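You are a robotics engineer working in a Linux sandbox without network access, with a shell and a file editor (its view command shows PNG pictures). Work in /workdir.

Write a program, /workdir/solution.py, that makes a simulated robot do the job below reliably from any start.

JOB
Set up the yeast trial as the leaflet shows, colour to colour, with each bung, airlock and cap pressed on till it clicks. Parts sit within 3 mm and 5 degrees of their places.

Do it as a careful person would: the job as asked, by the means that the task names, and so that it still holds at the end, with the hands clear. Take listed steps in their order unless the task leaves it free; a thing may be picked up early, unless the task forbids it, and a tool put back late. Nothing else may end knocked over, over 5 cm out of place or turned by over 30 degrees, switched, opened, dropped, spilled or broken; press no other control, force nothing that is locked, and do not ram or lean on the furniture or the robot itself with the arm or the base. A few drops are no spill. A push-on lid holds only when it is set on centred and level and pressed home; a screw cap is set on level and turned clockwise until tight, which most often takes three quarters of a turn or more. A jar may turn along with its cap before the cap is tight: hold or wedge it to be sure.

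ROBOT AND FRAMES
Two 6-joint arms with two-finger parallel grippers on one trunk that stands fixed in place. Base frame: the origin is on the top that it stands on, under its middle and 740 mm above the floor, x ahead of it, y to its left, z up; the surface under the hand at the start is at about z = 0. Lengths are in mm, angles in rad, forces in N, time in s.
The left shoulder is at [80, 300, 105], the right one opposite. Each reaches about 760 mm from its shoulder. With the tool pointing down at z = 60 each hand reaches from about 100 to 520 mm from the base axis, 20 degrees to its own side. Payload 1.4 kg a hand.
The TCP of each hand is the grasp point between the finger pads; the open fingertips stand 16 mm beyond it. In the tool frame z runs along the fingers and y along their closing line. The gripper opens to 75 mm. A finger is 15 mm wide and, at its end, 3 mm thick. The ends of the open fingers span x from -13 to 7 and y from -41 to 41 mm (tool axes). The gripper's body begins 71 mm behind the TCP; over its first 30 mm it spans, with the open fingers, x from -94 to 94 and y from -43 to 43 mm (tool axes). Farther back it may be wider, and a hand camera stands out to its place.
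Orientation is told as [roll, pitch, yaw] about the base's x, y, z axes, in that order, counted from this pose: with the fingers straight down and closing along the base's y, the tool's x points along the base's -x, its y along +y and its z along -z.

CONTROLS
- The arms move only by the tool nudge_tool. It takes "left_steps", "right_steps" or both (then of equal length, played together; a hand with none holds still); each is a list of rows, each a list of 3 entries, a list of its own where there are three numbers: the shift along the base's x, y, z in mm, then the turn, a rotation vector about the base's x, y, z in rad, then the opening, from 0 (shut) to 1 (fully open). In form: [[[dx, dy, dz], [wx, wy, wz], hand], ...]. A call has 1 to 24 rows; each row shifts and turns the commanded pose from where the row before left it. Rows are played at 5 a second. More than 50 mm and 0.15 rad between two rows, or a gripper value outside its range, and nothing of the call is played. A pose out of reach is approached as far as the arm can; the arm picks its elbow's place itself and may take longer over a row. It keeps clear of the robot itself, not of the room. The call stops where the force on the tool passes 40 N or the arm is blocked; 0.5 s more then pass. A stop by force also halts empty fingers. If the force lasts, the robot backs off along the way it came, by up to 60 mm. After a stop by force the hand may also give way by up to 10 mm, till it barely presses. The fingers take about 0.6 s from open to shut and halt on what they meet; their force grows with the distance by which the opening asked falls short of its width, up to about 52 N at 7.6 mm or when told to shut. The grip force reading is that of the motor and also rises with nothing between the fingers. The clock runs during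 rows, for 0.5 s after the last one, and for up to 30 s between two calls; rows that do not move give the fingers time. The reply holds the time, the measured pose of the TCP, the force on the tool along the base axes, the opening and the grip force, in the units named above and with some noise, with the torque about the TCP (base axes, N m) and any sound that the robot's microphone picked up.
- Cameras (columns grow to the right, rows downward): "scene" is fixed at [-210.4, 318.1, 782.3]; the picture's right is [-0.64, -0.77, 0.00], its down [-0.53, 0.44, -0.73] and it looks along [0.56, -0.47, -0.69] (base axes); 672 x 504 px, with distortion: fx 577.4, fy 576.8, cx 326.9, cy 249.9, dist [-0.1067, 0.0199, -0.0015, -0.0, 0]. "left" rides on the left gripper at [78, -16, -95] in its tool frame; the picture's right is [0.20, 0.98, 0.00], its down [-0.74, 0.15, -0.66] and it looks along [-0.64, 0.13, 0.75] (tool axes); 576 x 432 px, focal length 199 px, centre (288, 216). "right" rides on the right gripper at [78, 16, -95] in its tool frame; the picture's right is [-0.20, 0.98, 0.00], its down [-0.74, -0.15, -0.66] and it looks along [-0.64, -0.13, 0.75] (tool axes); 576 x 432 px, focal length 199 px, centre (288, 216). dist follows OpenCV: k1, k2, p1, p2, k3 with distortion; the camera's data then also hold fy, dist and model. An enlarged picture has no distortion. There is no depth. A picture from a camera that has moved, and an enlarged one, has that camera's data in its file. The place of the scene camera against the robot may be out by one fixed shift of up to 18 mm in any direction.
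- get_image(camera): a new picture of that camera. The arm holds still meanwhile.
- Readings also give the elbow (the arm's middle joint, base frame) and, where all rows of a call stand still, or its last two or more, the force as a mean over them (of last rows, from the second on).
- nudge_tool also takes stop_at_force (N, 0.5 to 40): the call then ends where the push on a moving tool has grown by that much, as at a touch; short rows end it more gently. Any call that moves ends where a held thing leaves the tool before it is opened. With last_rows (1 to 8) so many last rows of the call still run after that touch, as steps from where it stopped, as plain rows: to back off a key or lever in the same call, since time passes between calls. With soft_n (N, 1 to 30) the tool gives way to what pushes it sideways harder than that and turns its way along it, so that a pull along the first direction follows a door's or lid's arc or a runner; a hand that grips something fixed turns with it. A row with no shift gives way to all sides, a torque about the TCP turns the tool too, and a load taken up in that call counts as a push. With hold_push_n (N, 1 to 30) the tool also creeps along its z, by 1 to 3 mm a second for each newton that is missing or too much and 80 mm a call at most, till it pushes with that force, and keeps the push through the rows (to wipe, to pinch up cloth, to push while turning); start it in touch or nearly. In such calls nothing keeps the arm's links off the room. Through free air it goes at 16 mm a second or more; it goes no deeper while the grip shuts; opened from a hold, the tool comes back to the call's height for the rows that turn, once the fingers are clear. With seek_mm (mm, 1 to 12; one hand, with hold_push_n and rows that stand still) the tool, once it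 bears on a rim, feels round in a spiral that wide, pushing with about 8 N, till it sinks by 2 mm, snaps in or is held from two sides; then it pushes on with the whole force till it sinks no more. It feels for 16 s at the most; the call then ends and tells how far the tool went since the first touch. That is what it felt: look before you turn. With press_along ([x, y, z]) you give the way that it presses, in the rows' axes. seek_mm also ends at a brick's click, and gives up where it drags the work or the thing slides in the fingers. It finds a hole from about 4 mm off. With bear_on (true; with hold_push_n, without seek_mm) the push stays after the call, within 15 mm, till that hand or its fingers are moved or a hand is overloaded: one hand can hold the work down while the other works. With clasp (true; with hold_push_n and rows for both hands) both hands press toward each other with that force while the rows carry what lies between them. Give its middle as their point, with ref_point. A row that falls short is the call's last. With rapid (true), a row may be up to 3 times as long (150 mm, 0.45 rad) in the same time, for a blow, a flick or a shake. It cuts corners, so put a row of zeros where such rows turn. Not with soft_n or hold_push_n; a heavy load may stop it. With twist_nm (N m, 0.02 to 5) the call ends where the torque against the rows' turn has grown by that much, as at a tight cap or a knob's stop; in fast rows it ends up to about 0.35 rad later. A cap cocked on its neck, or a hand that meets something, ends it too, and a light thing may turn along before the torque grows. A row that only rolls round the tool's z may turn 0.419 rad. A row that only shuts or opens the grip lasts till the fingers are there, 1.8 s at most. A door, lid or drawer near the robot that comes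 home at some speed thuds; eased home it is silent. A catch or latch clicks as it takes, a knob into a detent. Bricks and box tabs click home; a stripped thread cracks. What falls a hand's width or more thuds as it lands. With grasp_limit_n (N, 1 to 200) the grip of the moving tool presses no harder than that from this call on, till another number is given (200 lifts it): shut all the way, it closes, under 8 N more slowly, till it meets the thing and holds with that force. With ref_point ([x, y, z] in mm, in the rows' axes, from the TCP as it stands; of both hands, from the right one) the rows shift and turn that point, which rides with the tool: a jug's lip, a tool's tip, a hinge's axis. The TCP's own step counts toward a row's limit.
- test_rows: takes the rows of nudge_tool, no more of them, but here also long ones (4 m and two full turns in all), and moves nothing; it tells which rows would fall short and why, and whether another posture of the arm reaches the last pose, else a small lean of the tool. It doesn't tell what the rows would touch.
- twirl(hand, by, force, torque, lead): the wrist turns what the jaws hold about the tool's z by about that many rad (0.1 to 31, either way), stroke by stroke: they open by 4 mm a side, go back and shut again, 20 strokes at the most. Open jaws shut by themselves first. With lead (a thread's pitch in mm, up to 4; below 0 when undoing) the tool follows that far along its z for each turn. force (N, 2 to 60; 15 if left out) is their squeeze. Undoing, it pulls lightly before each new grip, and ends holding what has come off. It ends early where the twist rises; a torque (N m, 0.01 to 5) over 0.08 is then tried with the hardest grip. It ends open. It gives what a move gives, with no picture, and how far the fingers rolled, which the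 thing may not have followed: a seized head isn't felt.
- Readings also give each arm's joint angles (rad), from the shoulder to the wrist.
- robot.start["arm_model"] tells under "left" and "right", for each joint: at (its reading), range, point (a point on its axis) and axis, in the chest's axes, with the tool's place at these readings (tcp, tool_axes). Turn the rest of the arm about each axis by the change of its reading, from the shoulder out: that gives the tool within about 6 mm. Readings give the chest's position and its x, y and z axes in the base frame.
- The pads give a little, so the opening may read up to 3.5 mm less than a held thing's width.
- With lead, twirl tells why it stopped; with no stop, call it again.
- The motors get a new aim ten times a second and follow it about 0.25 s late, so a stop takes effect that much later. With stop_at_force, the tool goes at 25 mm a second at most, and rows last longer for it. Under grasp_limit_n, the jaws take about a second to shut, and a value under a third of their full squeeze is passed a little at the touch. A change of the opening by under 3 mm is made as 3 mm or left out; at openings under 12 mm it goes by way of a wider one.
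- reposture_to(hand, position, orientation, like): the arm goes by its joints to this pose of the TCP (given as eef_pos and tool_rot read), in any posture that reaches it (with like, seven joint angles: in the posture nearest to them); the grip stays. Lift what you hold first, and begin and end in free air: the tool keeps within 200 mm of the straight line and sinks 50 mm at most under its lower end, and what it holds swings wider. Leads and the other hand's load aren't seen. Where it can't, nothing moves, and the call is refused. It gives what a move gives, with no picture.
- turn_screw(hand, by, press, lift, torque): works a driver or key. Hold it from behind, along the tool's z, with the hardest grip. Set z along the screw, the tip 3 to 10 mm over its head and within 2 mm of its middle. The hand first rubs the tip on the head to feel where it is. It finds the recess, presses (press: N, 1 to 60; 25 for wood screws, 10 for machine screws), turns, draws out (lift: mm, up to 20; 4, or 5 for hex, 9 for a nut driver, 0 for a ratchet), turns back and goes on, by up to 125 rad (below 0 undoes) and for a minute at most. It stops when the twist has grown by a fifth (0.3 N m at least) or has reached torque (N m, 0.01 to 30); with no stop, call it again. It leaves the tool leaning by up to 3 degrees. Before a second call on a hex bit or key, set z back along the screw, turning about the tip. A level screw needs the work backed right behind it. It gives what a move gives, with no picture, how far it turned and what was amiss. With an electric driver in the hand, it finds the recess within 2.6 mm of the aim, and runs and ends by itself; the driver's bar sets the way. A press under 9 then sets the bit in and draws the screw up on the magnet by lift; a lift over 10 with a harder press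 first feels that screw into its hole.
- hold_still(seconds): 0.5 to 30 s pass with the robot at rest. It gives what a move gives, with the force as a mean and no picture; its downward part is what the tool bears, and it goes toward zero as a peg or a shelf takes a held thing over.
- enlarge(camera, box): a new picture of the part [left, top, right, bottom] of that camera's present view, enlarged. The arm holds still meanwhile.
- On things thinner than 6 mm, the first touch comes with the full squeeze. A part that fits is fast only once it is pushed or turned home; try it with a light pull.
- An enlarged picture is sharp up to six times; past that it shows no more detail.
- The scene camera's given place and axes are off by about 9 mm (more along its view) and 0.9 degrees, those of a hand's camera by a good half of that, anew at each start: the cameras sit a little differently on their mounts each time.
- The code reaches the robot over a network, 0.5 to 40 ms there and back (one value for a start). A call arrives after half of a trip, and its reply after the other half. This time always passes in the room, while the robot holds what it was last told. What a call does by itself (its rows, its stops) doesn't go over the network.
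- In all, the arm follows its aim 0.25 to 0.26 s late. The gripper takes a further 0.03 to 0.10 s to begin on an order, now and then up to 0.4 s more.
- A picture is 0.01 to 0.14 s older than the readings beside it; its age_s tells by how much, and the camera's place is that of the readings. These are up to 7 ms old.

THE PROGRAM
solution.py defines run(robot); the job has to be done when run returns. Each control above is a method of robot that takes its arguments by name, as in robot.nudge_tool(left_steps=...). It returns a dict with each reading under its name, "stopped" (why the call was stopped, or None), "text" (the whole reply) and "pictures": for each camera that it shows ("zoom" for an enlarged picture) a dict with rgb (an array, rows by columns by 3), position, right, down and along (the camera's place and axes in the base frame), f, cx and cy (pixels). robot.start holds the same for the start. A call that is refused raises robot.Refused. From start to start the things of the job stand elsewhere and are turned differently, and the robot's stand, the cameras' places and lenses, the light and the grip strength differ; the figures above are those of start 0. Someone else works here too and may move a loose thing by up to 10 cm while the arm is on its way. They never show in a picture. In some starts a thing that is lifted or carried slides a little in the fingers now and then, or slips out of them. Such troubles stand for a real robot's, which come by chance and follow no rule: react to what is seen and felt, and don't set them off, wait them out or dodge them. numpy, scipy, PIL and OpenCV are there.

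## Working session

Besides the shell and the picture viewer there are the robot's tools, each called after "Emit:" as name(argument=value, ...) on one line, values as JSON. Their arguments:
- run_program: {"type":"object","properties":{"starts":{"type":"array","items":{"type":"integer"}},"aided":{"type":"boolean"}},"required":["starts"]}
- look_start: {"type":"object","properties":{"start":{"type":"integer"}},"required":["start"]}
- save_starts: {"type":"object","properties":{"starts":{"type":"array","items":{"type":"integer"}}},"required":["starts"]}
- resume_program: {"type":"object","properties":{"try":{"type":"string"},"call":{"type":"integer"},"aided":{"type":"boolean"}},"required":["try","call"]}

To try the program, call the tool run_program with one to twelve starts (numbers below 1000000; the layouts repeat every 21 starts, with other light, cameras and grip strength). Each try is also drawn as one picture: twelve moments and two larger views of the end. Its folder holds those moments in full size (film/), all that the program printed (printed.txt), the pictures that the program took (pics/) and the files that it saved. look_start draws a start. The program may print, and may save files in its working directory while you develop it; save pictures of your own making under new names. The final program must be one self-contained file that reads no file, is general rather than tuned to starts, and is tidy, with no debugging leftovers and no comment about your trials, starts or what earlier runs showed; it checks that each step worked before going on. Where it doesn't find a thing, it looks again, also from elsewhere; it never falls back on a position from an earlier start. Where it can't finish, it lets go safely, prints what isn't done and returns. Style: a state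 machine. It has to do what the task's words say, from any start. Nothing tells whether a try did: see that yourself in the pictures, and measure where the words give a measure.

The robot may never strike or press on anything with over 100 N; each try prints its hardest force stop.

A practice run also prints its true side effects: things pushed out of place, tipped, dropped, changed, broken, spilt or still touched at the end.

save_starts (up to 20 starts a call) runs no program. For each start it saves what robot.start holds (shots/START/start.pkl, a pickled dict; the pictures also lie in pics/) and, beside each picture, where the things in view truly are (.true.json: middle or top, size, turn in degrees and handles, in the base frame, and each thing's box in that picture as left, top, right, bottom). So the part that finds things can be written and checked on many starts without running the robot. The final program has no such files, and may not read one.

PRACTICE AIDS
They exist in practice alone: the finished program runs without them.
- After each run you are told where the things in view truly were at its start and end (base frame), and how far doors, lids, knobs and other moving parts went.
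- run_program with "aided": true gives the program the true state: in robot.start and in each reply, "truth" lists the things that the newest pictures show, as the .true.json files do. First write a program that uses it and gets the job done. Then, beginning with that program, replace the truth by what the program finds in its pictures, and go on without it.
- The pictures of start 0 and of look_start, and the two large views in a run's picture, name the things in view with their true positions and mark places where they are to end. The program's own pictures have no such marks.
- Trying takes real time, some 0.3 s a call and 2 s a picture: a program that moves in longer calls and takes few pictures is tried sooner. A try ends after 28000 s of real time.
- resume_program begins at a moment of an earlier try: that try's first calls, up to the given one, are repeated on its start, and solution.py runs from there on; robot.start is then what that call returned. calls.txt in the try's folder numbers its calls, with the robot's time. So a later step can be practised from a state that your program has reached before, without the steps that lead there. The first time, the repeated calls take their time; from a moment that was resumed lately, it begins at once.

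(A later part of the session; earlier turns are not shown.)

```bash
cd /workdir && cat m/k_job.py
```

```text
# ---------------------------------------------------------------- the job

# How far a part may be from where it is expected: along, and about, the base's or the tool's axes.
AT_REST = np.array([5, 5, 2, 1.5 * DEG, 1.5 * DEG, 6 * DEG])
IN_HAND = np.array([4, 1.2, 4, 1.5 * DEG, 8 * DEG, 1.5 * DEG])
IN_STACK = np.array([3, 3, 2, 0.4 * DEG, 0.4 * DEG, 0])
JUST_SET = np.array([3, 3, 4, 4 * DEG, 4 * DEG, 0])
RACK_SPREAD = np.array([3, 3, 1, 0, 0, 0.5 * DEG])
FOUND = 0.3  # the share of its edges that shows a thing to be there
TRIES = 9    # for each part


class State(Enum):
    SURVEY = auto()
    CHOOSE = auto()
    APPROACH = auto()
    GRIP = auto()
    LIFT = auto()
    LOOSEN = auto()
    CARRY = auto()
    LINE_UP = auto()
    INSERT = auto()
    PRESS = auto()
    TWIST = auto()
    SET_DOWN = auto()
    RELEASE = auto()
    CHECK = auto()
    SEARCH = auto()
    RECOVER = auto()
    FINISH = auto()
    DONE = auto()


class Job:
    """The state machine. Each state is the method of its name, and gives the next state."""

    def __init__(self, robot):
        self.rig = Rig(robot)
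        self.world = self.rig.world
        self.arm = self.rig.arms[0]
        self.part = self.move = self.target = self.lag = None
        self.snaps = 0  # how many had been heard when the part came to its seat
        self.tries, self.last_seen = Counter(), {}

    def run(self):
        state = State.SURVEY
        while state is not State.DONE:
            log(state.name, self.part or '')  # DEV
            try:
                state = getattr(self, state.name.lower())()
            except Trouble as trouble:
                log('TROUBLE', trouble)  # DEV
                self.tries['troubles'] += 1
                if state is State.FINISH:
                    state = State.DONE
                elif state is State.SURVEY or self.tries['troubles'] > 25:
                    state = State.FINISH
                else:
                    state = State.RECOVER

    # ------------------------------------------------------------ helpers

    def support(self, part):
        """The thing that a part goes into or onto."""
        below = KINDS.index(part.kind) - 1
        return self.world.things.get('cork rack' if below < 0 else f'{part.colour} {KINDS[below]}')

    def seat(self, part):
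        """The pose that a part has when it is home."""
        support = self.support(part)
        if part.kind == 'bottle':
            return support.pose @ self.world.wells[part.colour]
        return support.pose @ shift(0, 0, support.shape.height - part.shape.sinks)

    def gap(self, part):
        """How far a part that is on its seat is from home; infinite if it is not on its seat."""
        off = inverse(self.seat(part)) @ part.pose
        on_seat = length(off[:2, 3]) < 4.5 and lean(off) < 12 * DEG
        return off[2, 3] if on_seat and off[2, 3] < part.shape.catch + 5 else np.inf

    def snapped(self):
        return self.rig.snaps > self.snaps

    def measure(self, thing, spread, axes=np.eye(3)):
        """Looks closely at a thing and corrects its pose. Tells whether it was seen."""
        blockers = [part for part in self.world.parts()
                    if part is not thing and length(part.middle - thing.middle) < 150]
        if thing.kind == 'rack':
            view = self.rig.look(self.arm)
            pose, score = fit(thing, [view], RACK_SPREAD, SEARCH[3:])
        else:
            view = self.rig.zoom(self.arm, apply(thing.pose, rings(*sum(thing.shape.profile, []))))
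            pose, score = align(thing, view, spread, axes, blockers) if view else (thing.pose, 0.0)
        shot('m', thing, view, pose, score, blockers)  # DEV
        log('   measure', thing, score, view and thing.kind != 'rack' and coloured_share(thing, pose, view, blockers), ctr(thing, pose), 'd', difference(thing.pose, pose)[:3], tr(thing))  # DEV
        seen = score > FOUND and (not thing.shape.soft or coloured_share(thing, pose, view, blockers) > 0.45)
        if seen:
            thing.pose = pose
        return seen

    def holding(self):
        return -12 < self.arm.width - self.part.shape.width < 4

    def check_grasp(self):
        """Makes sure that the part is in the hand, and sees how it lies there."""
        arm, part = self.arm, self.part
        if not self.holding():
            raise Trouble(f'the {part} is not between the fingers')
        self.measure(part, IN_HAND, arm.tool()[:3, :3])
        arm.grasp = inverse(part.pose) @ arm.tool()

    def sight(self):
        """Looks at the support, and aims at the seat anew."""
        self.measure(self.support(self.part), IN_STACK)
        self.target = respun(self.seat(self.part), self.part.pose)
        log('   line', self.part.pose[:3, 3] - self.target[:3, 3], lean(inverse(self.target) @ self.part.pose) / DEG, tr(self.part), tr(self.support(self.part)))  # DEV

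    def misalignment(self):
        """How far the held part is off its seat's axis, with two degrees counted as a millimetre."""
        off = inverse(self.target) @ self.part.pose
        return max(length(off[:2, 3]), lean(off) / (2 * DEG))

    def over_target(self, height):
        return self.target @ shift(0, 0, height)

    def sink_to(self, height):
        """Lowers the held part along its seat's axis. Tells how far it stays above this height."""
        def excess():
            return self.part.pose[2, 3] - self.over_target(height)[2, 3]

        free = self.rig.creep(self.arm, -max(excess(), 0) * self.target[:3, 2])
        miss = difference(self.over_target(height), self.part.pose)  # DEV
        log('   in', height, miss[:3], miss[3:] / DEG, 'F', self.arm.force, 'w', self.arm.width, tr(self.part), tr(self.support(self.part)))  # DEV
        return excess() if free else np.inf

    def withdraw(self):
        """Takes the hand straight away from where it is. Tells whether nothing held it up."""
        arm = self.arm
        way, _ = self.world.way_out(arm, arm.tool(), arm.width, self.world.obstacles(arm),
                                    arm.held and (arm.held, arm.grasp))
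        postures = arm.solve(np.array([shift(step * way) @ arm.tool()
                                       for step in np.linspace(0.2, 1, 5) * STAND_OFF]))
        postures = postures[leeway(postures) > -DEG]
        return not len(postures) or self.rig.follow(arm, postures)

    def lose(self, part):
        self.last_seen[str(part)] = part.middle * (1, 1, 0)
        self.world.things.pop(str(part), None)

    def plan(self, part):
        """The next move for a part whose support is home."""
        planner = plan_move if np.isinf(self.gap(part)) else plan_refit
        return planner(self.world, part, self.seat(part))

    # ------------------------------------------------------------ states

    def survey(self):
        Survey(self.rig).run()
        save_state(self, 'state.pkl')  # DEV
        for thing in self.world.things.values(): log(thing, ctr(thing), tr(thing))  # DEV
        return State.CHOOSE

    def choose(self):
        """Picks the next move, keeping to the leaflet's order of the kinds of parts."""
        world = self.world
        save_state(self, f'state{LOG[1]}.pkl')  # DEV
        if any(self.tries[f'{colour} {kind}'] < TRIES for kind, colour in world.missing()):
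            return State.SEARCH
        world.doubt = 0
        for kind in KINDS:
            due = [part for part in world.parts() if part.kind == kind and not part.home
                   and self.tries[str(part)] < TRIES and self.support(part)
                   and (kind == 'bottle' or self.support(part).home)]
            self.move = cheapest(map(self.plan, due))
            if self.move:
                self.part, self.arm, self.snaps = self.move.part, self.move.take.arm, self.rig.snaps
                self.tries[str(self.part)] += 1
                self.tries[f'refit {self.part}'] += self.move.role == 'refit'
                self.tries['line-ups'] = 0
                grasp = inverse(self.part.pose) @ self.move.take.tool  # DEV
                log('   move', self.part, self.arm.name, self.move.role, self.move.cost, 'tilt', np.arctan2(length(grasp[:2, 2]) * np.sign(grasp[2, 0] * -1), -grasp[2, 2]) / DEG, self.arm.solve(self.move.take.tool) / DEG)  # DEV
                return State.APPROACH
        return State.FINISH

    def approach(self):
        """Brings the hand near to the part, and sees from there where exactly it is."""
        rig, arm, part, take, role = self.rig, self.arm, self.part, self.move.take, self.move.role
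        rig.park(self.world.other(arm))
        arm.opening = part.shape.width + (NARROW_GAP if role == 'refit' else WIDE_GAP)
        rig.travel(arm, arm.solve(shift(STAND_OFF * take.way) @ take.tool))
        grasp = inverse(part.pose) @ take.tool
        for share in (0.9, 0.45):
            rig.glide(arm, shift(share * STAND_OFF * take.way) @ part.pose @ grasp)
            if not self.measure(part, JUST_SET if role == 'refit' else AT_REST):
                self.lose(part)
                raise Trouble(f'the {part} is not where it was')
        take.tool = part.pose @ grasp
        return State.GRIP

    def grip(self):
        rig, arm, part = self.rig, self.arm, self.part
        rig.settle(arm, self.move.take.tool, self.move.take.way)
        rig.set_fingers(arm, 0, grasp_limit_n=part.shape.squeeze)
        log('   grip', arm.width, rig.reply[arm.name + '_gripper_force'], arm.force)  # DEV
        if not self.holding():
            raise Trouble(f'the fingers missed the {part}')
        arm.held, arm.grasp = part, inverse(part.pose) @ arm.tool()
        if self.move.role != 'refit':
            return State.LIFT
        self.target = respun(self.seat(part), part.pose)
        return State.INSERT if self.tries[f'refit {part}'] % 3 else State.LOOSEN

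    def lift(self):
        if not self.withdraw():
            raise Trouble(f'the {self.part} did not come away')
        self.check_grasp()
        return State.CARRY

    def loosen(self):
        """Draws a part that has not snapped off its seat, unless the support rises with it."""
        rig, arm, part, support = self.rig, self.arm, self.part, self.support(self.part)
        start, standing = arm.tool(), support.pose
        rig.glide(arm, shift(12 * UP) @ start, 3)
        rise = arm.tool()[2, 3] - start[2, 3]
        support.pose = shift(rise / 2 * UP) @ standing
        seen = self.measure(support, JUST_SET + (0, 0, 2, 0, 0, 0))
        stayed, support.pose = support.pose[2, 3] - standing[2, 3] < rise / 2, standing
        if seen and stayed:
            rig.glide(arm, self.over_target(part.shape.sinks + HOVER + 6) @ arm.grasp, 4)
            return State.LINE_UP
        rig.glide(arm, start, 3)
        return State.INSERT

    def carry(self):
        arm, part, move = self.arm, self.part, self.move
        stance = Stances(self.world, arm, part, move.goal, move.role, arm.grasp[None]).cheapest()
        if stance is None:
            raise Trouble(f'the {part} cannot be put there the way it is held')
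        self.target = stance.tool @ inverse(arm.grasp)
        rise = HOVER + STROKE + part.shape.sinks * (move.role == 'seat')
        log('   stance', stance.cost, arm.solve(stance.tool) / DEG)  # DEV
        self.rig.travel(arm, arm.solve(shift(rise * UP) @ stance.tool))
        return State.LINE_UP if move.role == 'seat' else State.SET_DOWN

    def line_up(self):
        """Brings the part's lower end just over its seat, and looks after each stroke."""
        rig, arm, sinks = self.rig, self.arm, self.part.shape.sinks
        self.tries['line-ups'] += 1
        self.check_grasp()
        rig.glide(arm, self.over_target(sinks + HOVER + STROKE / 2) @ arm.grasp, 4)
        for k, gain in enumerate((1, 1, 1, 0.6, 0.6, 0.6, 0.6, 0.6, 0.6)):
            rig.stroke(arm, self.over_target(sinks + (HOVER / 2 if k else HOVER)), gain=gain)
            self.sight()
            if k and self.misalignment() < 0.7 + 0.15 * k:
                self.check_grasp()
                if self.misalignment() < 1.0 + 0.15 * k:
                    return State.INSERT
        raise Trouble(f'the {self.part} cannot be lined up')

    def insert(self):
        """Lowers the part into or onto its seat, till it is about to be gripped there."""
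        arm, shape = self.arm, self.part.shape
        self.snaps = self.rig.snaps
        if self.sink_to(shape.catch + 3) > 4:
            if self.tries['line-ups'] >= 3:
                raise Trouble(f'the {self.part} does not go in')
            self.rig.glide(arm, self.over_target(shape.sinks + HOVER + 6) @ arm.grasp, 4)
            return State.LINE_UP
        if shape.force:
            self.rig.set_fingers(arm, 0, grasp_limit_n=shape.clench)
        self.lag = arm.lag()
        if np.isinf(self.sink_to(shape.catch * bool(shape.twist))) or not shape.force:
            return State.RELEASE
        return State.TWIST if shape.twist else State.PRESS

    def twist(self):
        """Twists the part to and fro half way in, so that it finds a turn in which it is gripped."""
        arm, axis, start = self.arm, shift(self.target[:3, 3]), self.arm.tool()
        solids = self.world.obstacles(arm, [self.support(self.part)])
        turns = np.arange(0, self.part.shape.twist + DEG, 5 * DEG)
        postures = arm.solve(axis @ turn(2, -turns) @ inverse(axis) @ start)
        free = (leeway(postures) > 0.03) & (self.world.clearance(arm, postures, arm.width, solids) > 3)
        postures = postures[np.logical_and.accumulate(free)]
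        for stretch in (postures[1:], postures[-2:-6:-1]):
            if len(stretch) and not self.rig.follow(arm, stretch):
                return State.RELEASE
            off = difference(arm.tool(stretch[-1]), arm.tool())  # DEV
            log('   twist', len(stretch), 'off', off[:3], off[3:] / DEG, 'F', arm.force, 'w', arm.width, tr(self.part), tr(self.support(self.part)))  # DEV
        self.lag = arm.lag()
        return State.PRESS

    def press(self):
        """Pushes harder and harder till the part snaps home."""
        arm, part = self.arm, self.part
        home = shift((self.target[2, 3] - part.pose[2, 3]) * UP) @ arm.tool()
        for share in (0.25, 0.5, 0.75, 1.0):
            if self.snapped() or part.pose[2, 3] < self.target[2, 3] - 8:
                break
            free = self.rig.bear(arm, home, share * part.shape.force, self.lag)
            off = difference(home, arm.tool())  # DEV
            log('   push', arm.push, 'off', off[:3], off[3:] / DEG, 'F', arm.force, 'w', arm.width, tr(part), tr(self.support(part)))  # DEV
            if not free:
                break
        return State.RELEASE

    def set_down(self):
        self.check_grasp()
        self.rig.glide(self.arm, shift(HOVER * UP) @ self.target @ self.arm.grasp, 4)
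        self.rig.creep(self.arm, self.target[:3, 3] - self.part.pose[:3, 3] - UP)
        return State.RELEASE

    def release(self):
        rig, arm, part = self.rig, self.arm, self.part
        if arm.push:
            rig.bear(arm, arm.tool(), 0, self.lag)
        arm.held = None
        rig.set_fingers(arm, part.shape.width + NARROW_GAP)
        short = self.move.role != 'leave' and not self.snapped()
        part.pose = self.over_target(short * part.shape.catch / 2)
        self.withdraw()
        return State.CHECK

    def check(self):
        """Sees whether the part lies where it was put, and whether it is home."""
        part, seating = self.part, self.move.role != 'leave'
        part.home = seating and self.snapped()
        seen = self.measure(part, IN_STACK if part.home else JUST_SET if seating else AT_REST)
        if seating and not part.home:
            self.measure(self.support(part), IN_STACK)
            part.home = seen and not part.shape.force and self.gap(part) < 4
        if seating: log('   check', (inverse(self.seat(part)) @ part.pose)[:3, 3], self.gap(part), self.snapped(), part.home)  # DEV
        if not seen and not part.home:
            self.lose(part)
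        return State.CHOOSE

    def recover(self):
        """Frees the hand after trouble: it puts down what it still holds, or opens, and rises."""
        rig, arm, part, world = self.rig, self.arm, self.part, self.world
        if arm.push:
            return State.RELEASE
        if arm.held and self.holding():
            self.withdraw()
            self.check_grasp()
            for pose in resting_places(world, part, lean(part.pose) > 45 * DEG or part.kind == 'airlock'):
                if Stances(world, arm, part, pose, 'leave', arm.grasp[None]).cheapest():
                    self.move = replace(self.move, goal=pose, role='leave')
                    return State.CARRY
            return State.FINISH
        if arm.opening == 0:
            arm.held = None
            self.lose(part)
            rig.set_fingers(arm, part.shape.width + WIDE_GAP)
        for _ in range(3):
            if arm.tool()[2, 3] < 150:
                self.withdraw()
        return State.CHOOSE

    def search(self):
        """Looks for a missing part, in widening circles round the place where it was last seen."""
        rig, world = self.rig, self.world
        kind, colour = min(world.missing(), key=lambda each: self.tries[f'{each[1]} {each[0]}'])
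        name, views = f'{colour} {kind}', []
        world.doubt = world.missing_height()
        table = table_grid(40).reshape(-1, 3)
        away = length(table - self.last_seen.get(name, np.zeros(3)))
        for radius, count in ((110, 3), (300, 5), (2000, 10)):
            targets = table[away < radius]
            for arm in world.arms:
                own = targets[targets[:, 1] * arm.side > 0]
                if len(own) >= len(targets) / 3:
                    views += rig.tour(arm, own, count, 220)
            for part in find_parts(views, colour, [kind], world.things.values()):
                world.things[name] = part
                log('   found', part, ctr(part), tr(part))  # DEV
                return State.CHOOSE
        self.tries[name] += TRIES // 2 + 1
        return State.CHOOSE

    def finish(self):
        for arm in self.world.arms:
            self.rig.park(arm)
        return State.DONE
```

```bash
cd /workdir && cat m/h_robot.py m/i_survey.py m/f_find.py
```

```text
# ---------------------------------------------------------------- moving and looking

STROKE, STROKE_PACE = 16.0, 2.0  # the length of a fine move, and of each of its rows


class Rig:
    """The robot's controls in terms of the calibrated arms."""

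    def __init__(self, robot):
        self.robot = robot
        self.arms = [Arm(name, robot.start) for name in ('left', 'right')]
        self.world = World(self.arms)
        self.snaps = 0

    def call(self, control, **arguments):
        """Uses one of the robot's controls, and listens for parts that snap home."""
        try:
            reply = getattr(self.robot, control)(**arguments)
        except self.robot.Refused as refusal:
            raise Trouble(f'a call was refused: {refusal}') from refusal
        self.snaps += any('snap' in line or 'click' in line
                          for line in reply['text'].splitlines() if line.startswith('heard'))
        return reply

    def play(self, arm, readings, rest=0, **options):
        """Commands these poses, one to a row. Tells whether every row was played."""
        rows = []
        for reading in [*readings, *[readings[-1]] * rest]:
            step = difference(arm.aim, reading)
            parts = int(max(length(step[:3]) / 49, length(step[3:]) / 0.148)) + 1
            rows += [[(step[:3] / parts).tolist(), (step[3:] / parts).tolist(),
                      arm.opening / OPEN]] * parts
            arm.command(reading)
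        for first in range(0, len(rows), 24):
            reply = self.call('nudge_tool', **{arm.name + '_steps': rows[first:first + 24]}, **options)
            for each in self.arms:
                each.update(reply)
            self.reply = reply  # DEV
            trace(self, arm, reply)  # DEV
            if reply['stopped'] or 'measured one' in reply['text']:
                log('STOP', reply['stopped'], [k for k in reply if k not in self.robot.start and 'mean' not in k and 'allow' not in k])  # DEV
                arm.aim, arm.heading = arm.reading, np.zeros(6)
                return False
        return True

    def sweep(self, arm, postures, pace=1.0):
        """Goes through the postures, easing into and out of each."""
        path = [arm.angles]
        for goal in postures:
            start = path[-1]
            trail = arm.motor_pose(np.linspace(start, goal, 9))
            steps = difference(trail[:-1], trail[1:])
            size = 8 * max(length(steps[:, :3]).max() / 48, length(steps[:, 3:]).max() / 0.145)
            share = np.linspace(0, 1, int(1.3 * size / pace) + 3)[1:, None]
            path += list(start + (goal - start) * (share - 0.3 * np.sin(2 * np.pi * share) / (2 * np.pi)))
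        if not self.play(arm, arm.motor_pose(np.array(path[1:])), rest=1):
            raise Trouble(f'the {arm.name} arm was stopped on its way')

    def travel(self, arm, goal):
        postures = self.world.route(arm, goal, max(arm.opening, arm.width))
        if postures is None:
            raise Trouble(f'the {arm.name} arm finds no free way')
        self.sweep(arm, postures, 0.7 if arm.held else 1.0)

    def follow(self, arm, postures, lag=None):
        """Goes through nearby postures. Tells whether nothing stopped the arm.

        The commands run ahead by lag, or else by as much as the joints are likely to trail.
        """
        if not leeway(postures).min() > -3 * DEG:
            raise Trouble(f'the {arm.name} arm cannot reach there')
        if lag is None:
            turning = np.abs(postures[-1] - arm.angles) > DRAG / 2
            heading = np.sign(np.diff([arm.angles, *postures], axis=0))
            lag = arm.lag() + turning * DRAG * (heading - arm.heading)
        aims = postures + lag - yielding(postures, arm.push)
        return self.play(arm, arm.motor_pose(np.clip(aims, LOWER, UPPER)))

    def glide(self, arm, tool, step=10.0, **options):
        """Moves the tool straight to a true pose, by this many millimetres a row."""
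        start = arm.tool()
        change = difference(start, tool)
        count = int(max(length(change[:3]) / step, length(change[3:]) / (0.008 * step))) + 1
        poses = np.array([moved(start, change * (k + 1) / count) for k in range(count)])
        return self.follow(arm, arm.solve(poses), **options)

    def creep(self, arm, step):
        """Goes on from the end of a stroke, at its pace."""
        return self.glide(arm, shift(step) @ arm.tool(), STROKE_PACE, lag=arm.lag())

    def stroke(self, arm, goal, way=UP, gain=1.0):
        """Backs off along a way, and brings the tool or its load to a true pose at a steady pace.

        Friction ends all such strokes alike, so each makes good what the one before it missed.
        """
        grasp = arm.grasp if arm.held else np.eye(4)
        start = arm.tool() @ inverse(grasp)
        step = difference(start, goal)
        step[3:] *= length(step[3:]) > 1.2 * DEG
        back = np.r_[STROKE / 2, STROKE:-1:-STROKE_PACE]
        postures = arm.solve(np.array([shift(each * way) for each in back])
                             @ moved(start, gain * step) @ grasp)
        postures[:, 0] -= 4 * BACKLASH[0] * back / STROKE
        if not self.follow(arm, postures, arm.lag()):
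            raise Trouble(f'the {arm.name} hand met something')

    def bear(self, arm, tool, push, lag):
        """Pushes down with this force from a true pose, or from where the tool is if that is lower."""
        arm.push = push
        tool = shift(min(0, arm.tool()[2, 3] - tool[2, 3]) * UP) @ tool
        return self.follow(arm, arm.solve(tool[None]), lag)

    def settle(self, arm, tool, way=UP, within=1.5):
        """Brings the empty hand to a true pose."""
        if not self.glide(arm, tool, 5):
            raise Trouble(f'the {arm.name} hand met something')
        first = difference(arm.tool(), tool); tries = 0  # DEV
        for gain in (1, 1, 0.5):
            if length(difference(arm.tool(), tool)[:3]) > within:
                self.stroke(arm, tool, way, gain)
                tries += 1  # DEV
        log('   settle', first[:3], first[3:] / DEG, tries, difference(arm.tool(), tool) / [1, 1, 1, DEG, DEG, DEG])  # DEV

    def set_fingers(self, arm, opening, **options):
        arm.opening = min(opening, OPEN)
        self.play(arm, [arm.aim], **options)

    def parked(self, arm):
        return np.abs(arm.angles - arm.rest).max() < 0.1

    def park(self, arm):
        if not self.parked(arm):
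            self.travel(arm, arm.rest)

    def look(self, arm):
        picture = self.call('get_image', camera=arm.name)['pictures'][arm.name]
        return View(arm, picture, self.world.other(arm))

    def tour(self, arm, targets, count, distance, facing=UP):
        """Views of the targets from as many of this number of postures as the arm gets to."""
        views = []
        self.park(self.world.other(arm))
        for posture in self.world.viewpoints(arm, targets, count, distance, facing):
            with suppress(Trouble):
                self.travel(arm, posture)
                views.append(self.look(arm))
        return views

    def zoom(self, arm, points):
        """An enlarged view of the points, or None where they lie outside the picture."""
        lens = View(arm, WIDE)
        pixels = lens.project(points[lens.shows(points, past_hand=False)])[0]
        if len(pixels) < len(points) / 2:
            return None
        low, high = pixels.min(0), pixels.max(0)
        half = lens.size / 2 * np.clip(((high - low + 24) / lens.size).max() * 1.1, 1 / 6, 0.9)
        middle = np.clip((low + high) / 2, half, lens.size - half)
        box = np.r_[middle - half, middle + half].round().astype(int).tolist()
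        picture = self.call('enlarge', camera=arm.name, box=box)['pictures']['zoom']
        return View(arm, picture, self.world.other(arm))


# ---------------------------------------------------------------- the survey

class Survey:
    """Calibrates the arms and fills the world with what stands on the table."""

    def __init__(self, rig):
        self.rig, self.arms, self.world = rig, rig.arms, rig.world
        self.views = []

    def run(self):
        """Looks from above the tallest thing till all is found, then closer."""
        world = self.world
        for arm in self.arms:
            self.rig.sweep(arm, [np.r_[arm.angles[0], arm.rest[1:]]])
        table = table_grid(50).reshape(-1, 3)
        for count in (12, 7, 7):
            self.tour(table[table[:, 1] < 500], count, 300)
            if len(world.things) == 3 + len(KINDS) * len(COLOURS):
                break
        if not {'cork rack', 'white leaflet'} <= set(world.things):
            raise Trouble('the rack or the leaflet is not to be seen')
        world.doubt = world.missing_height()
        self.tour(np.array([thing.middle for thing in world.things.values()
                            if thing.kind != 'leaflet']), 10, 200)
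        world.wells = self.read_labels()

    def read_labels(self):
        """Reads the rack's labels; where they are not clear, it looks at its sides from nearer."""
        rack, things = self.world.things['cork rack'], self.world.things.values()
        front = np.sign(-rack.middle @ rack.pose[:3, 1])
        for side in (front, -front) * 3:
            if wells := find_wells(rack, self.views, things):
                return wells
            labels = label_points(rack, side)[:, 2]
            for arm in self.arms:
                self.views += self.rig.tour(arm, labels, 3, 200, side * rack.pose[:3, 1])
        raise Trouble("the rack's labels cannot be read")

    def tour(self, targets, count, distance):
        """Each arm looks at the targets on its side from several postures."""
        for arm in sorted(self.arms, key=lambda arm: self.rig.parked(arm)):
            own = targets[(length(targets - arm.foot[:3, 3]) < REACH)
                          & (targets[:, 1] * arm.side > -260)]
            self.views += self.rig.tour(arm, own, count, distance)
        self.find(self.calibrate())

    def calibrate(self):
        for arm in self.arms:
            own = [view for view in self.views if view.arm is arm]
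            arm.white = table_white(own)
            arm.mount = moved(arm.mount, np.median(
                [difference(arm.mount, inverse(view.reading) @ view.reported) for view in own], 0))
        for view in self.views:
            view.place()
        return calibrate(self.arms, self.views)

    def find(self, points):
        """Finds the things anew, after a calibration."""
        leaflet, rack = find_leaflet(points), find_block('rack', 'cork', self.views)
        stand = rack and find_block('stand', 'wood', self.views, [rack])
        found = [thing for thing in (leaflet, rack, stand) if thing]
        for colour in COLOURS:
            found += find_parts(self.views, colour, KINDS, found)
        self.world.things = {str(thing): thing for thing in found}
        self.level(found)

    def level(self, things):
        """Makes the plane that the things stand on z = 0."""
        standing = [thing for thing in things if thing.kind not in ('leaflet', 'airlock')
                    and lean(thing.pose) < 2 * DEG]
        feet = np.array([fit(thing, best_views(thing, self.views, 8), ON_TABLE * (1, 1, 5, 1, 1, 1))
                         [0][:3, 3] for thing in standing]).reshape(-1, 3)
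        terms, weights = np.c_[feet[:, 1], -feet[:, 0], np.ones(len(feet))], np.ones(len(feet))
        for _ in range(10):
            plane = np.linalg.solve(terms.T * weights @ terms + np.diag([1e4, 1e4, 0.01]),
                                    terms.T * weights @ -feet[:, 2])
            weights = 1 / (1 + (terms @ plane + feet[:, 2]) ** 2)
        log('level', plane * [57, 57, 1], (terms @ plane + feet[:, 2]).round(1))  # DEV
        correction = motion([0, 0, plane[2], plane[0], plane[1], 0])
        for arm in self.arms:
            arm.level = correction @ arm.level
        for view in self.views:
            view.place()
        for thing in things:
            thing.pose = shift(apply(correction, thing.pose[:3, 3])[0] - thing.pose[:3, 3]) @ thing.pose


# ---------------------------------------------------------------- finding things

ON_TABLE = np.array([30, 30, 2, 0, 0, 0.5])
ANYHOW = np.array([30, 30, 30, 0.5, 0.5, 0.5])
SEARCH = (16, 12, 8, 5, 3, 1.5, 1)
REACH = 800.0


def table_grid(step):
    x, y = np.meshgrid(np.arange(-80, 860, step), np.arange(-800, 600, step))
    return np.stack([x, y, 0 * x], -1).astype(float)


def in_reach(points):
    return np.hypot(points[..., 0] - 60, np.abs(points[..., 1]) - 300) < REACH


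def find_leaflet(points):
    """The leaflet, as the leaning plane that holds the most features."""
    points = points[in_reach(points) & (points[:, 2] > 15) & (points[:, 2] < CEILING)]
    best = (0, None, None)
    for yaw in np.arange(-120, 120, 0.5) * DEG:
        face = turn(2, yaw) @ turn(1, LEAFLET_LEAN - np.pi / 2)
        local = points @ face[:3, :3]
        alike = np.abs(local[:, 2] - local[:, 2:]) < 3
        if alike.size and alike.sum(1).max() > best[0]:
            best = (alike.sum(1).max(), face, local[alike[alike.sum(1).argmax()]])
    count, face, local = best
    if count < 15:
        return None
    local = local[np.abs(local[:, 1] - np.median(local[:, 1])) < 420]
    low, high = np.sort(local[:, 1])[[1, -2]]
    depth = np.median(local[:, 2])
    centre = ((CEILING / 2 - 9 - face[2, 2] * depth) / face[2, 0], (low + high) / 2, depth)
    log('leaflet', count, round(high - low))  # DEV
    return Thing('leaflet', 'white', face @ shift(centre))


def best_views(thing, views, count):
    """The views in which most of a thing's colour shows where the thing is thought to be."""
    worth = np.zeros(len(views))
    for k, view in enumerate(views):
        if view.shows(thing.middle[None], past_hand=False)[0]:
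            points, normals = outline(thing, thing.pose, view)
            pixels, depth = view.project(points)
            if len(points):
                inside = pixels - normals * 5 * view.focal / depth.mean()
                coloured = view.shows(points) * sample(view.tinted(thing.colour), inside[None])[0]
                worth[k] = coloured.mean() ** 2 * cv2.contourArea(pixels.astype(np.float32)) ** 0.4
    return [views[k] for k in np.argsort(-worth)[:count] if worth[k] > 0.08 * worth.max()]


def find_block(kind, tint, views, taken=()):
    """The rack or the stand, as the place where the views agree that its top face lies."""
    _, high, long, wide, _ = SHAPES[kind].solids[0]
    grid = table_grid(5) + high * UP
    votes, voters = np.zeros((2,) + grid.shape[:2])
    for view in views:
        seen = view.shows(grid.reshape(-1, 3)).reshape(votes.shape) & in_reach(grid)
        votes += seen * sample(view.tinted(tint), view.project(grid)[0])
        voters += seen
    agreed = (votes / (voters + 0.5)) ** 2
    for thing in taken:
        local = np.abs(apply(inverse(thing.pose), grid))
        agreed[(local[..., :2] < np.add(thing.shape.solids[0][2:4], 8)).all(-1)] = 0
    best, around = (0.0, None), np.indices((81, 81))[::-1].transpose(1, 2, 0) * 5.0 - 200
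    for yaw in np.arange(0, 180, 3) * DEG:
        beyond = (np.abs(around @ turn(2, yaw)[:2, :2]) - (long, wide)).max(-1)
        score = cv2.filter2D(agreed, -1, ((beyond < 0) * 2.0 - (beyond < 15)) / (beyond < 0).sum())
        if score.max() > best[0]:
            best = (score.max(), shift(*grid.reshape(-1, 3)[score.argmax(), :2], 0) @ turn(2, yaw))
    if best[0] < 0.12:
        return None
    thing = Thing(kind, tint, best[1])
    thing.pose, score = fit(thing, best_views(thing, views, 10), ON_TABLE, SEARCH[2:])
    log(kind, round(best[0], 2), round(score, 2))  # DEV
    return thing


def label_points(rack, side):
    """Points of the three labels, if they are on this long side of the rack."""
    face = side * rack.shape.solids[0][3]
    return apply(rack.pose, np.array([[(place + x, face, 21) for x in (-14, -7, 0, 7, 14)]
                                      for place in WELLS]))


def find_wells(rack, views, things):
    """The pose of a bottle in each well, in the rack's frame, by the colour of the well's label."""
    solids = TRUNK + [each for thing in things if thing is not rack for each in thing.solids()]
    readings = []
    for side in (-1, 1):
        votes = np.zeros((3, 3))
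        for (k, label), view in itertools.product(enumerate(label_points(rack, side)), views):
            if side * unit(view.eye - label[2]) @ rack.pose[:3, 1] > 0.2:
                sight = np.linspace(label, view.eye, 40, axis=1)
                seen = view.shows(label) & (gaps(sight, 0, solids) > 3)
                pixels = view.project(label)[0][None]
                votes[k] += [(seen * sample(view.tinted(colour), pixels)).mean() for colour in COLOURS]
        log('labels', side, votes.round(1).tolist())  # DEV
        readings += [(votes[range(3), order].sum(), order) for order in itertools.permutations(range(3))]
    *_, (rival, _), (best, order) = sorted(readings)
    if best < 1.3 * rival + 1.5:
        return None
    return {COLOURS[colour]: shift(place, 0, WELL_FLOOR) for place, colour in zip(WELLS, order)}


def coloured_spots(views, colour):
    """Places where blobs of a colour, of about the size of a part, meet in several views."""
    blobs = []
    for k, view in enumerate(views):
        mask = cv2.morphologyEx(view.tinted(colour), cv2.MORPH_CLOSE, np.ones((3, 3)))
        _, _, stats, centres = cv2.connectedComponentsWithStats(mask)
        for area, ray in zip(stats[1:, 4], view.rays(centres[1:] + 0.5)):
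            if area > 20 and ray[2] < 0.1:
                span = np.sqrt(area * (ray @ view.pose[:3, 2]) ** 3) / view.focal
                blobs.append((k, span, *view.eye, *ray))
    if len(blobs) < 2:
        return []
    source, spans, eyes, rays = np.split(np.array(blobs), [1, 2, 5], axis=1)
    pairs = np.argwhere((source < source.T) & (rays @ rays.T < np.cos(6 * DEG)))
    if not len(pairs):
        return []
    points = triangulate(np.arange(pairs.size) // 2, eyes[pairs.ravel()], rays[pairs.ravel()])
    points = points[in_reach(points) & (points[:, 2] > -12) & (points[:, 2] < 240)]
    depth = points @ rays.T - (eyes * rays).sum(1)
    miss = np.sqrt(np.maximum(cdist(points, eyes) ** 2 - depth**2, 0))
    size = depth * spans.T
    support = np.maximum(1 - (miss / 14) ** 2, 0) * (size > 19) * (size < 62)
    spots = []
    while len(points) and len(spots) < 14 and support.sum(1).max() > 1.2:
        best = support.sum(1).argmax()
        spots.append(points[best])
        support[:, support[best] > 0] = 0
        support[length(points - points[best]) < 28] = 0
    return spots


def resting_height(shape, pose):
    """How high the lowest point of a round part lies."""
    return min(pose[2, 3] + z * pose[2, 2] - solid[4] * np.sin(lean(pose))
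               for solid in shape.solids for z in solid[:2])


def guesses(kind, spot, usual):
    """Poses in which a part may be at a spot, each with how far it may be off."""
    shape = SHAPES[kind]
    leans = (90 * (kind == 'airlock'),) if usual else (0, 45, 90, 135, 180)
    for angle in leans:
        for yaw in range(0, 360, 30) if angle % 180 else (0,):
            pose = shift(spot) @ turn(2, yaw * DEG) @ turn(1, angle * DEG) @ shift(0, 0, -shape.middle)
            height = resting_height(shape, pose)
            if usual and abs(height) < 12 + 0.3 * shape.height:
                yield shift(0, 0, -height) @ pose, ON_TABLE
            elif not usual and height > -18:
                yield pose, ANYHOW


def stem_contrast(pose, views):
    """How much the place of an airlock's white stem stands out from what is beside it."""
    total = 0.0
    for view in views:
        stem = apply(pose, np.linspace((0, 0, 4), (0, 0, 17), 6))
        aside = 8 * unit(np.cross(pose[:3, 2], view.eye - stem[0]))
        probes = np.array([stem + aside * k for k in (-1, -0.25, 0.25, 1)])
        if view.shows(probes.reshape(-1, 3)).all():
            grey = sample(view.rgb, view.project(probes)[0]).min(-1).mean(1)
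            total += np.clip((grey[1:3].max() - grey[[0, 3]].mean()) / (grey.mean() + 10), -0.1, 0.25)
    return total / max(len(views), 1)


def identify(kind, colour, spot, views, usual):
    """The best fit of a kind of part at a spot: its score and the part."""
    tried, near = [], None
    for pose, spread in guesses(kind, spot, usual):
        part = Thing(kind, colour, pose)
        near = best_views(part, views, 4) if near is None else near
        part.pose, score = fit(part, near, spread, SEARCH[:5])
        tried.append((score, len(tried), part, spread))
    fits = [(0.0, None)]
    for _, _, part, spread in sorted(tried, reverse=True)[:2]:
        near = best_views(part, views, 5)
        for flip in (0, np.pi) if kind == 'airlock' else (0,):
            middle = shift(0, 0, part.shape.middle)
            pose, score = fit(part, near, spread, pose=part.pose @ middle @ turn(1, flip) @ inverse(middle))
            score += stem_contrast(pose, near) if kind == 'airlock' else 0
            fits.append((score * (len(near) > 1), Thing(kind, colour, pose)))
    return max(fits, key=lambda each: each[0])


def find_parts(views, colour, kinds, known):
    """Those parts of these kinds and this colour that the views show, apart from known things."""
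    spots, found = coloured_spots(views, colour), []
    for usual in (True, False):
        solids = TRUNK + [each for thing in [*known, *found] for each in thing.solids()
                          if thing.colour == colour or thing.kind not in KINDS]
        free = [spot for spot in spots if gaps(spot[None, None], 0, solids)[0] > 7]
        fits = [identify(kind, colour, spot, views, usual) for spot in free
                for kind in set(kinds) - {part.kind for part in found}]
        log(colour, usual, [(part.kind, *part.middle.round().tolist(), round(float(score), 2)) for score, part in fits if score > 0.4])  # DEV
        for score, part in sorted(fits, key=lambda each: -each[0]):
            if score > 0.55 and all(part.kind != rival.kind and length(part.middle - rival.middle) > 28
                                    for rival in found):
                found.append(part)
    return found
```

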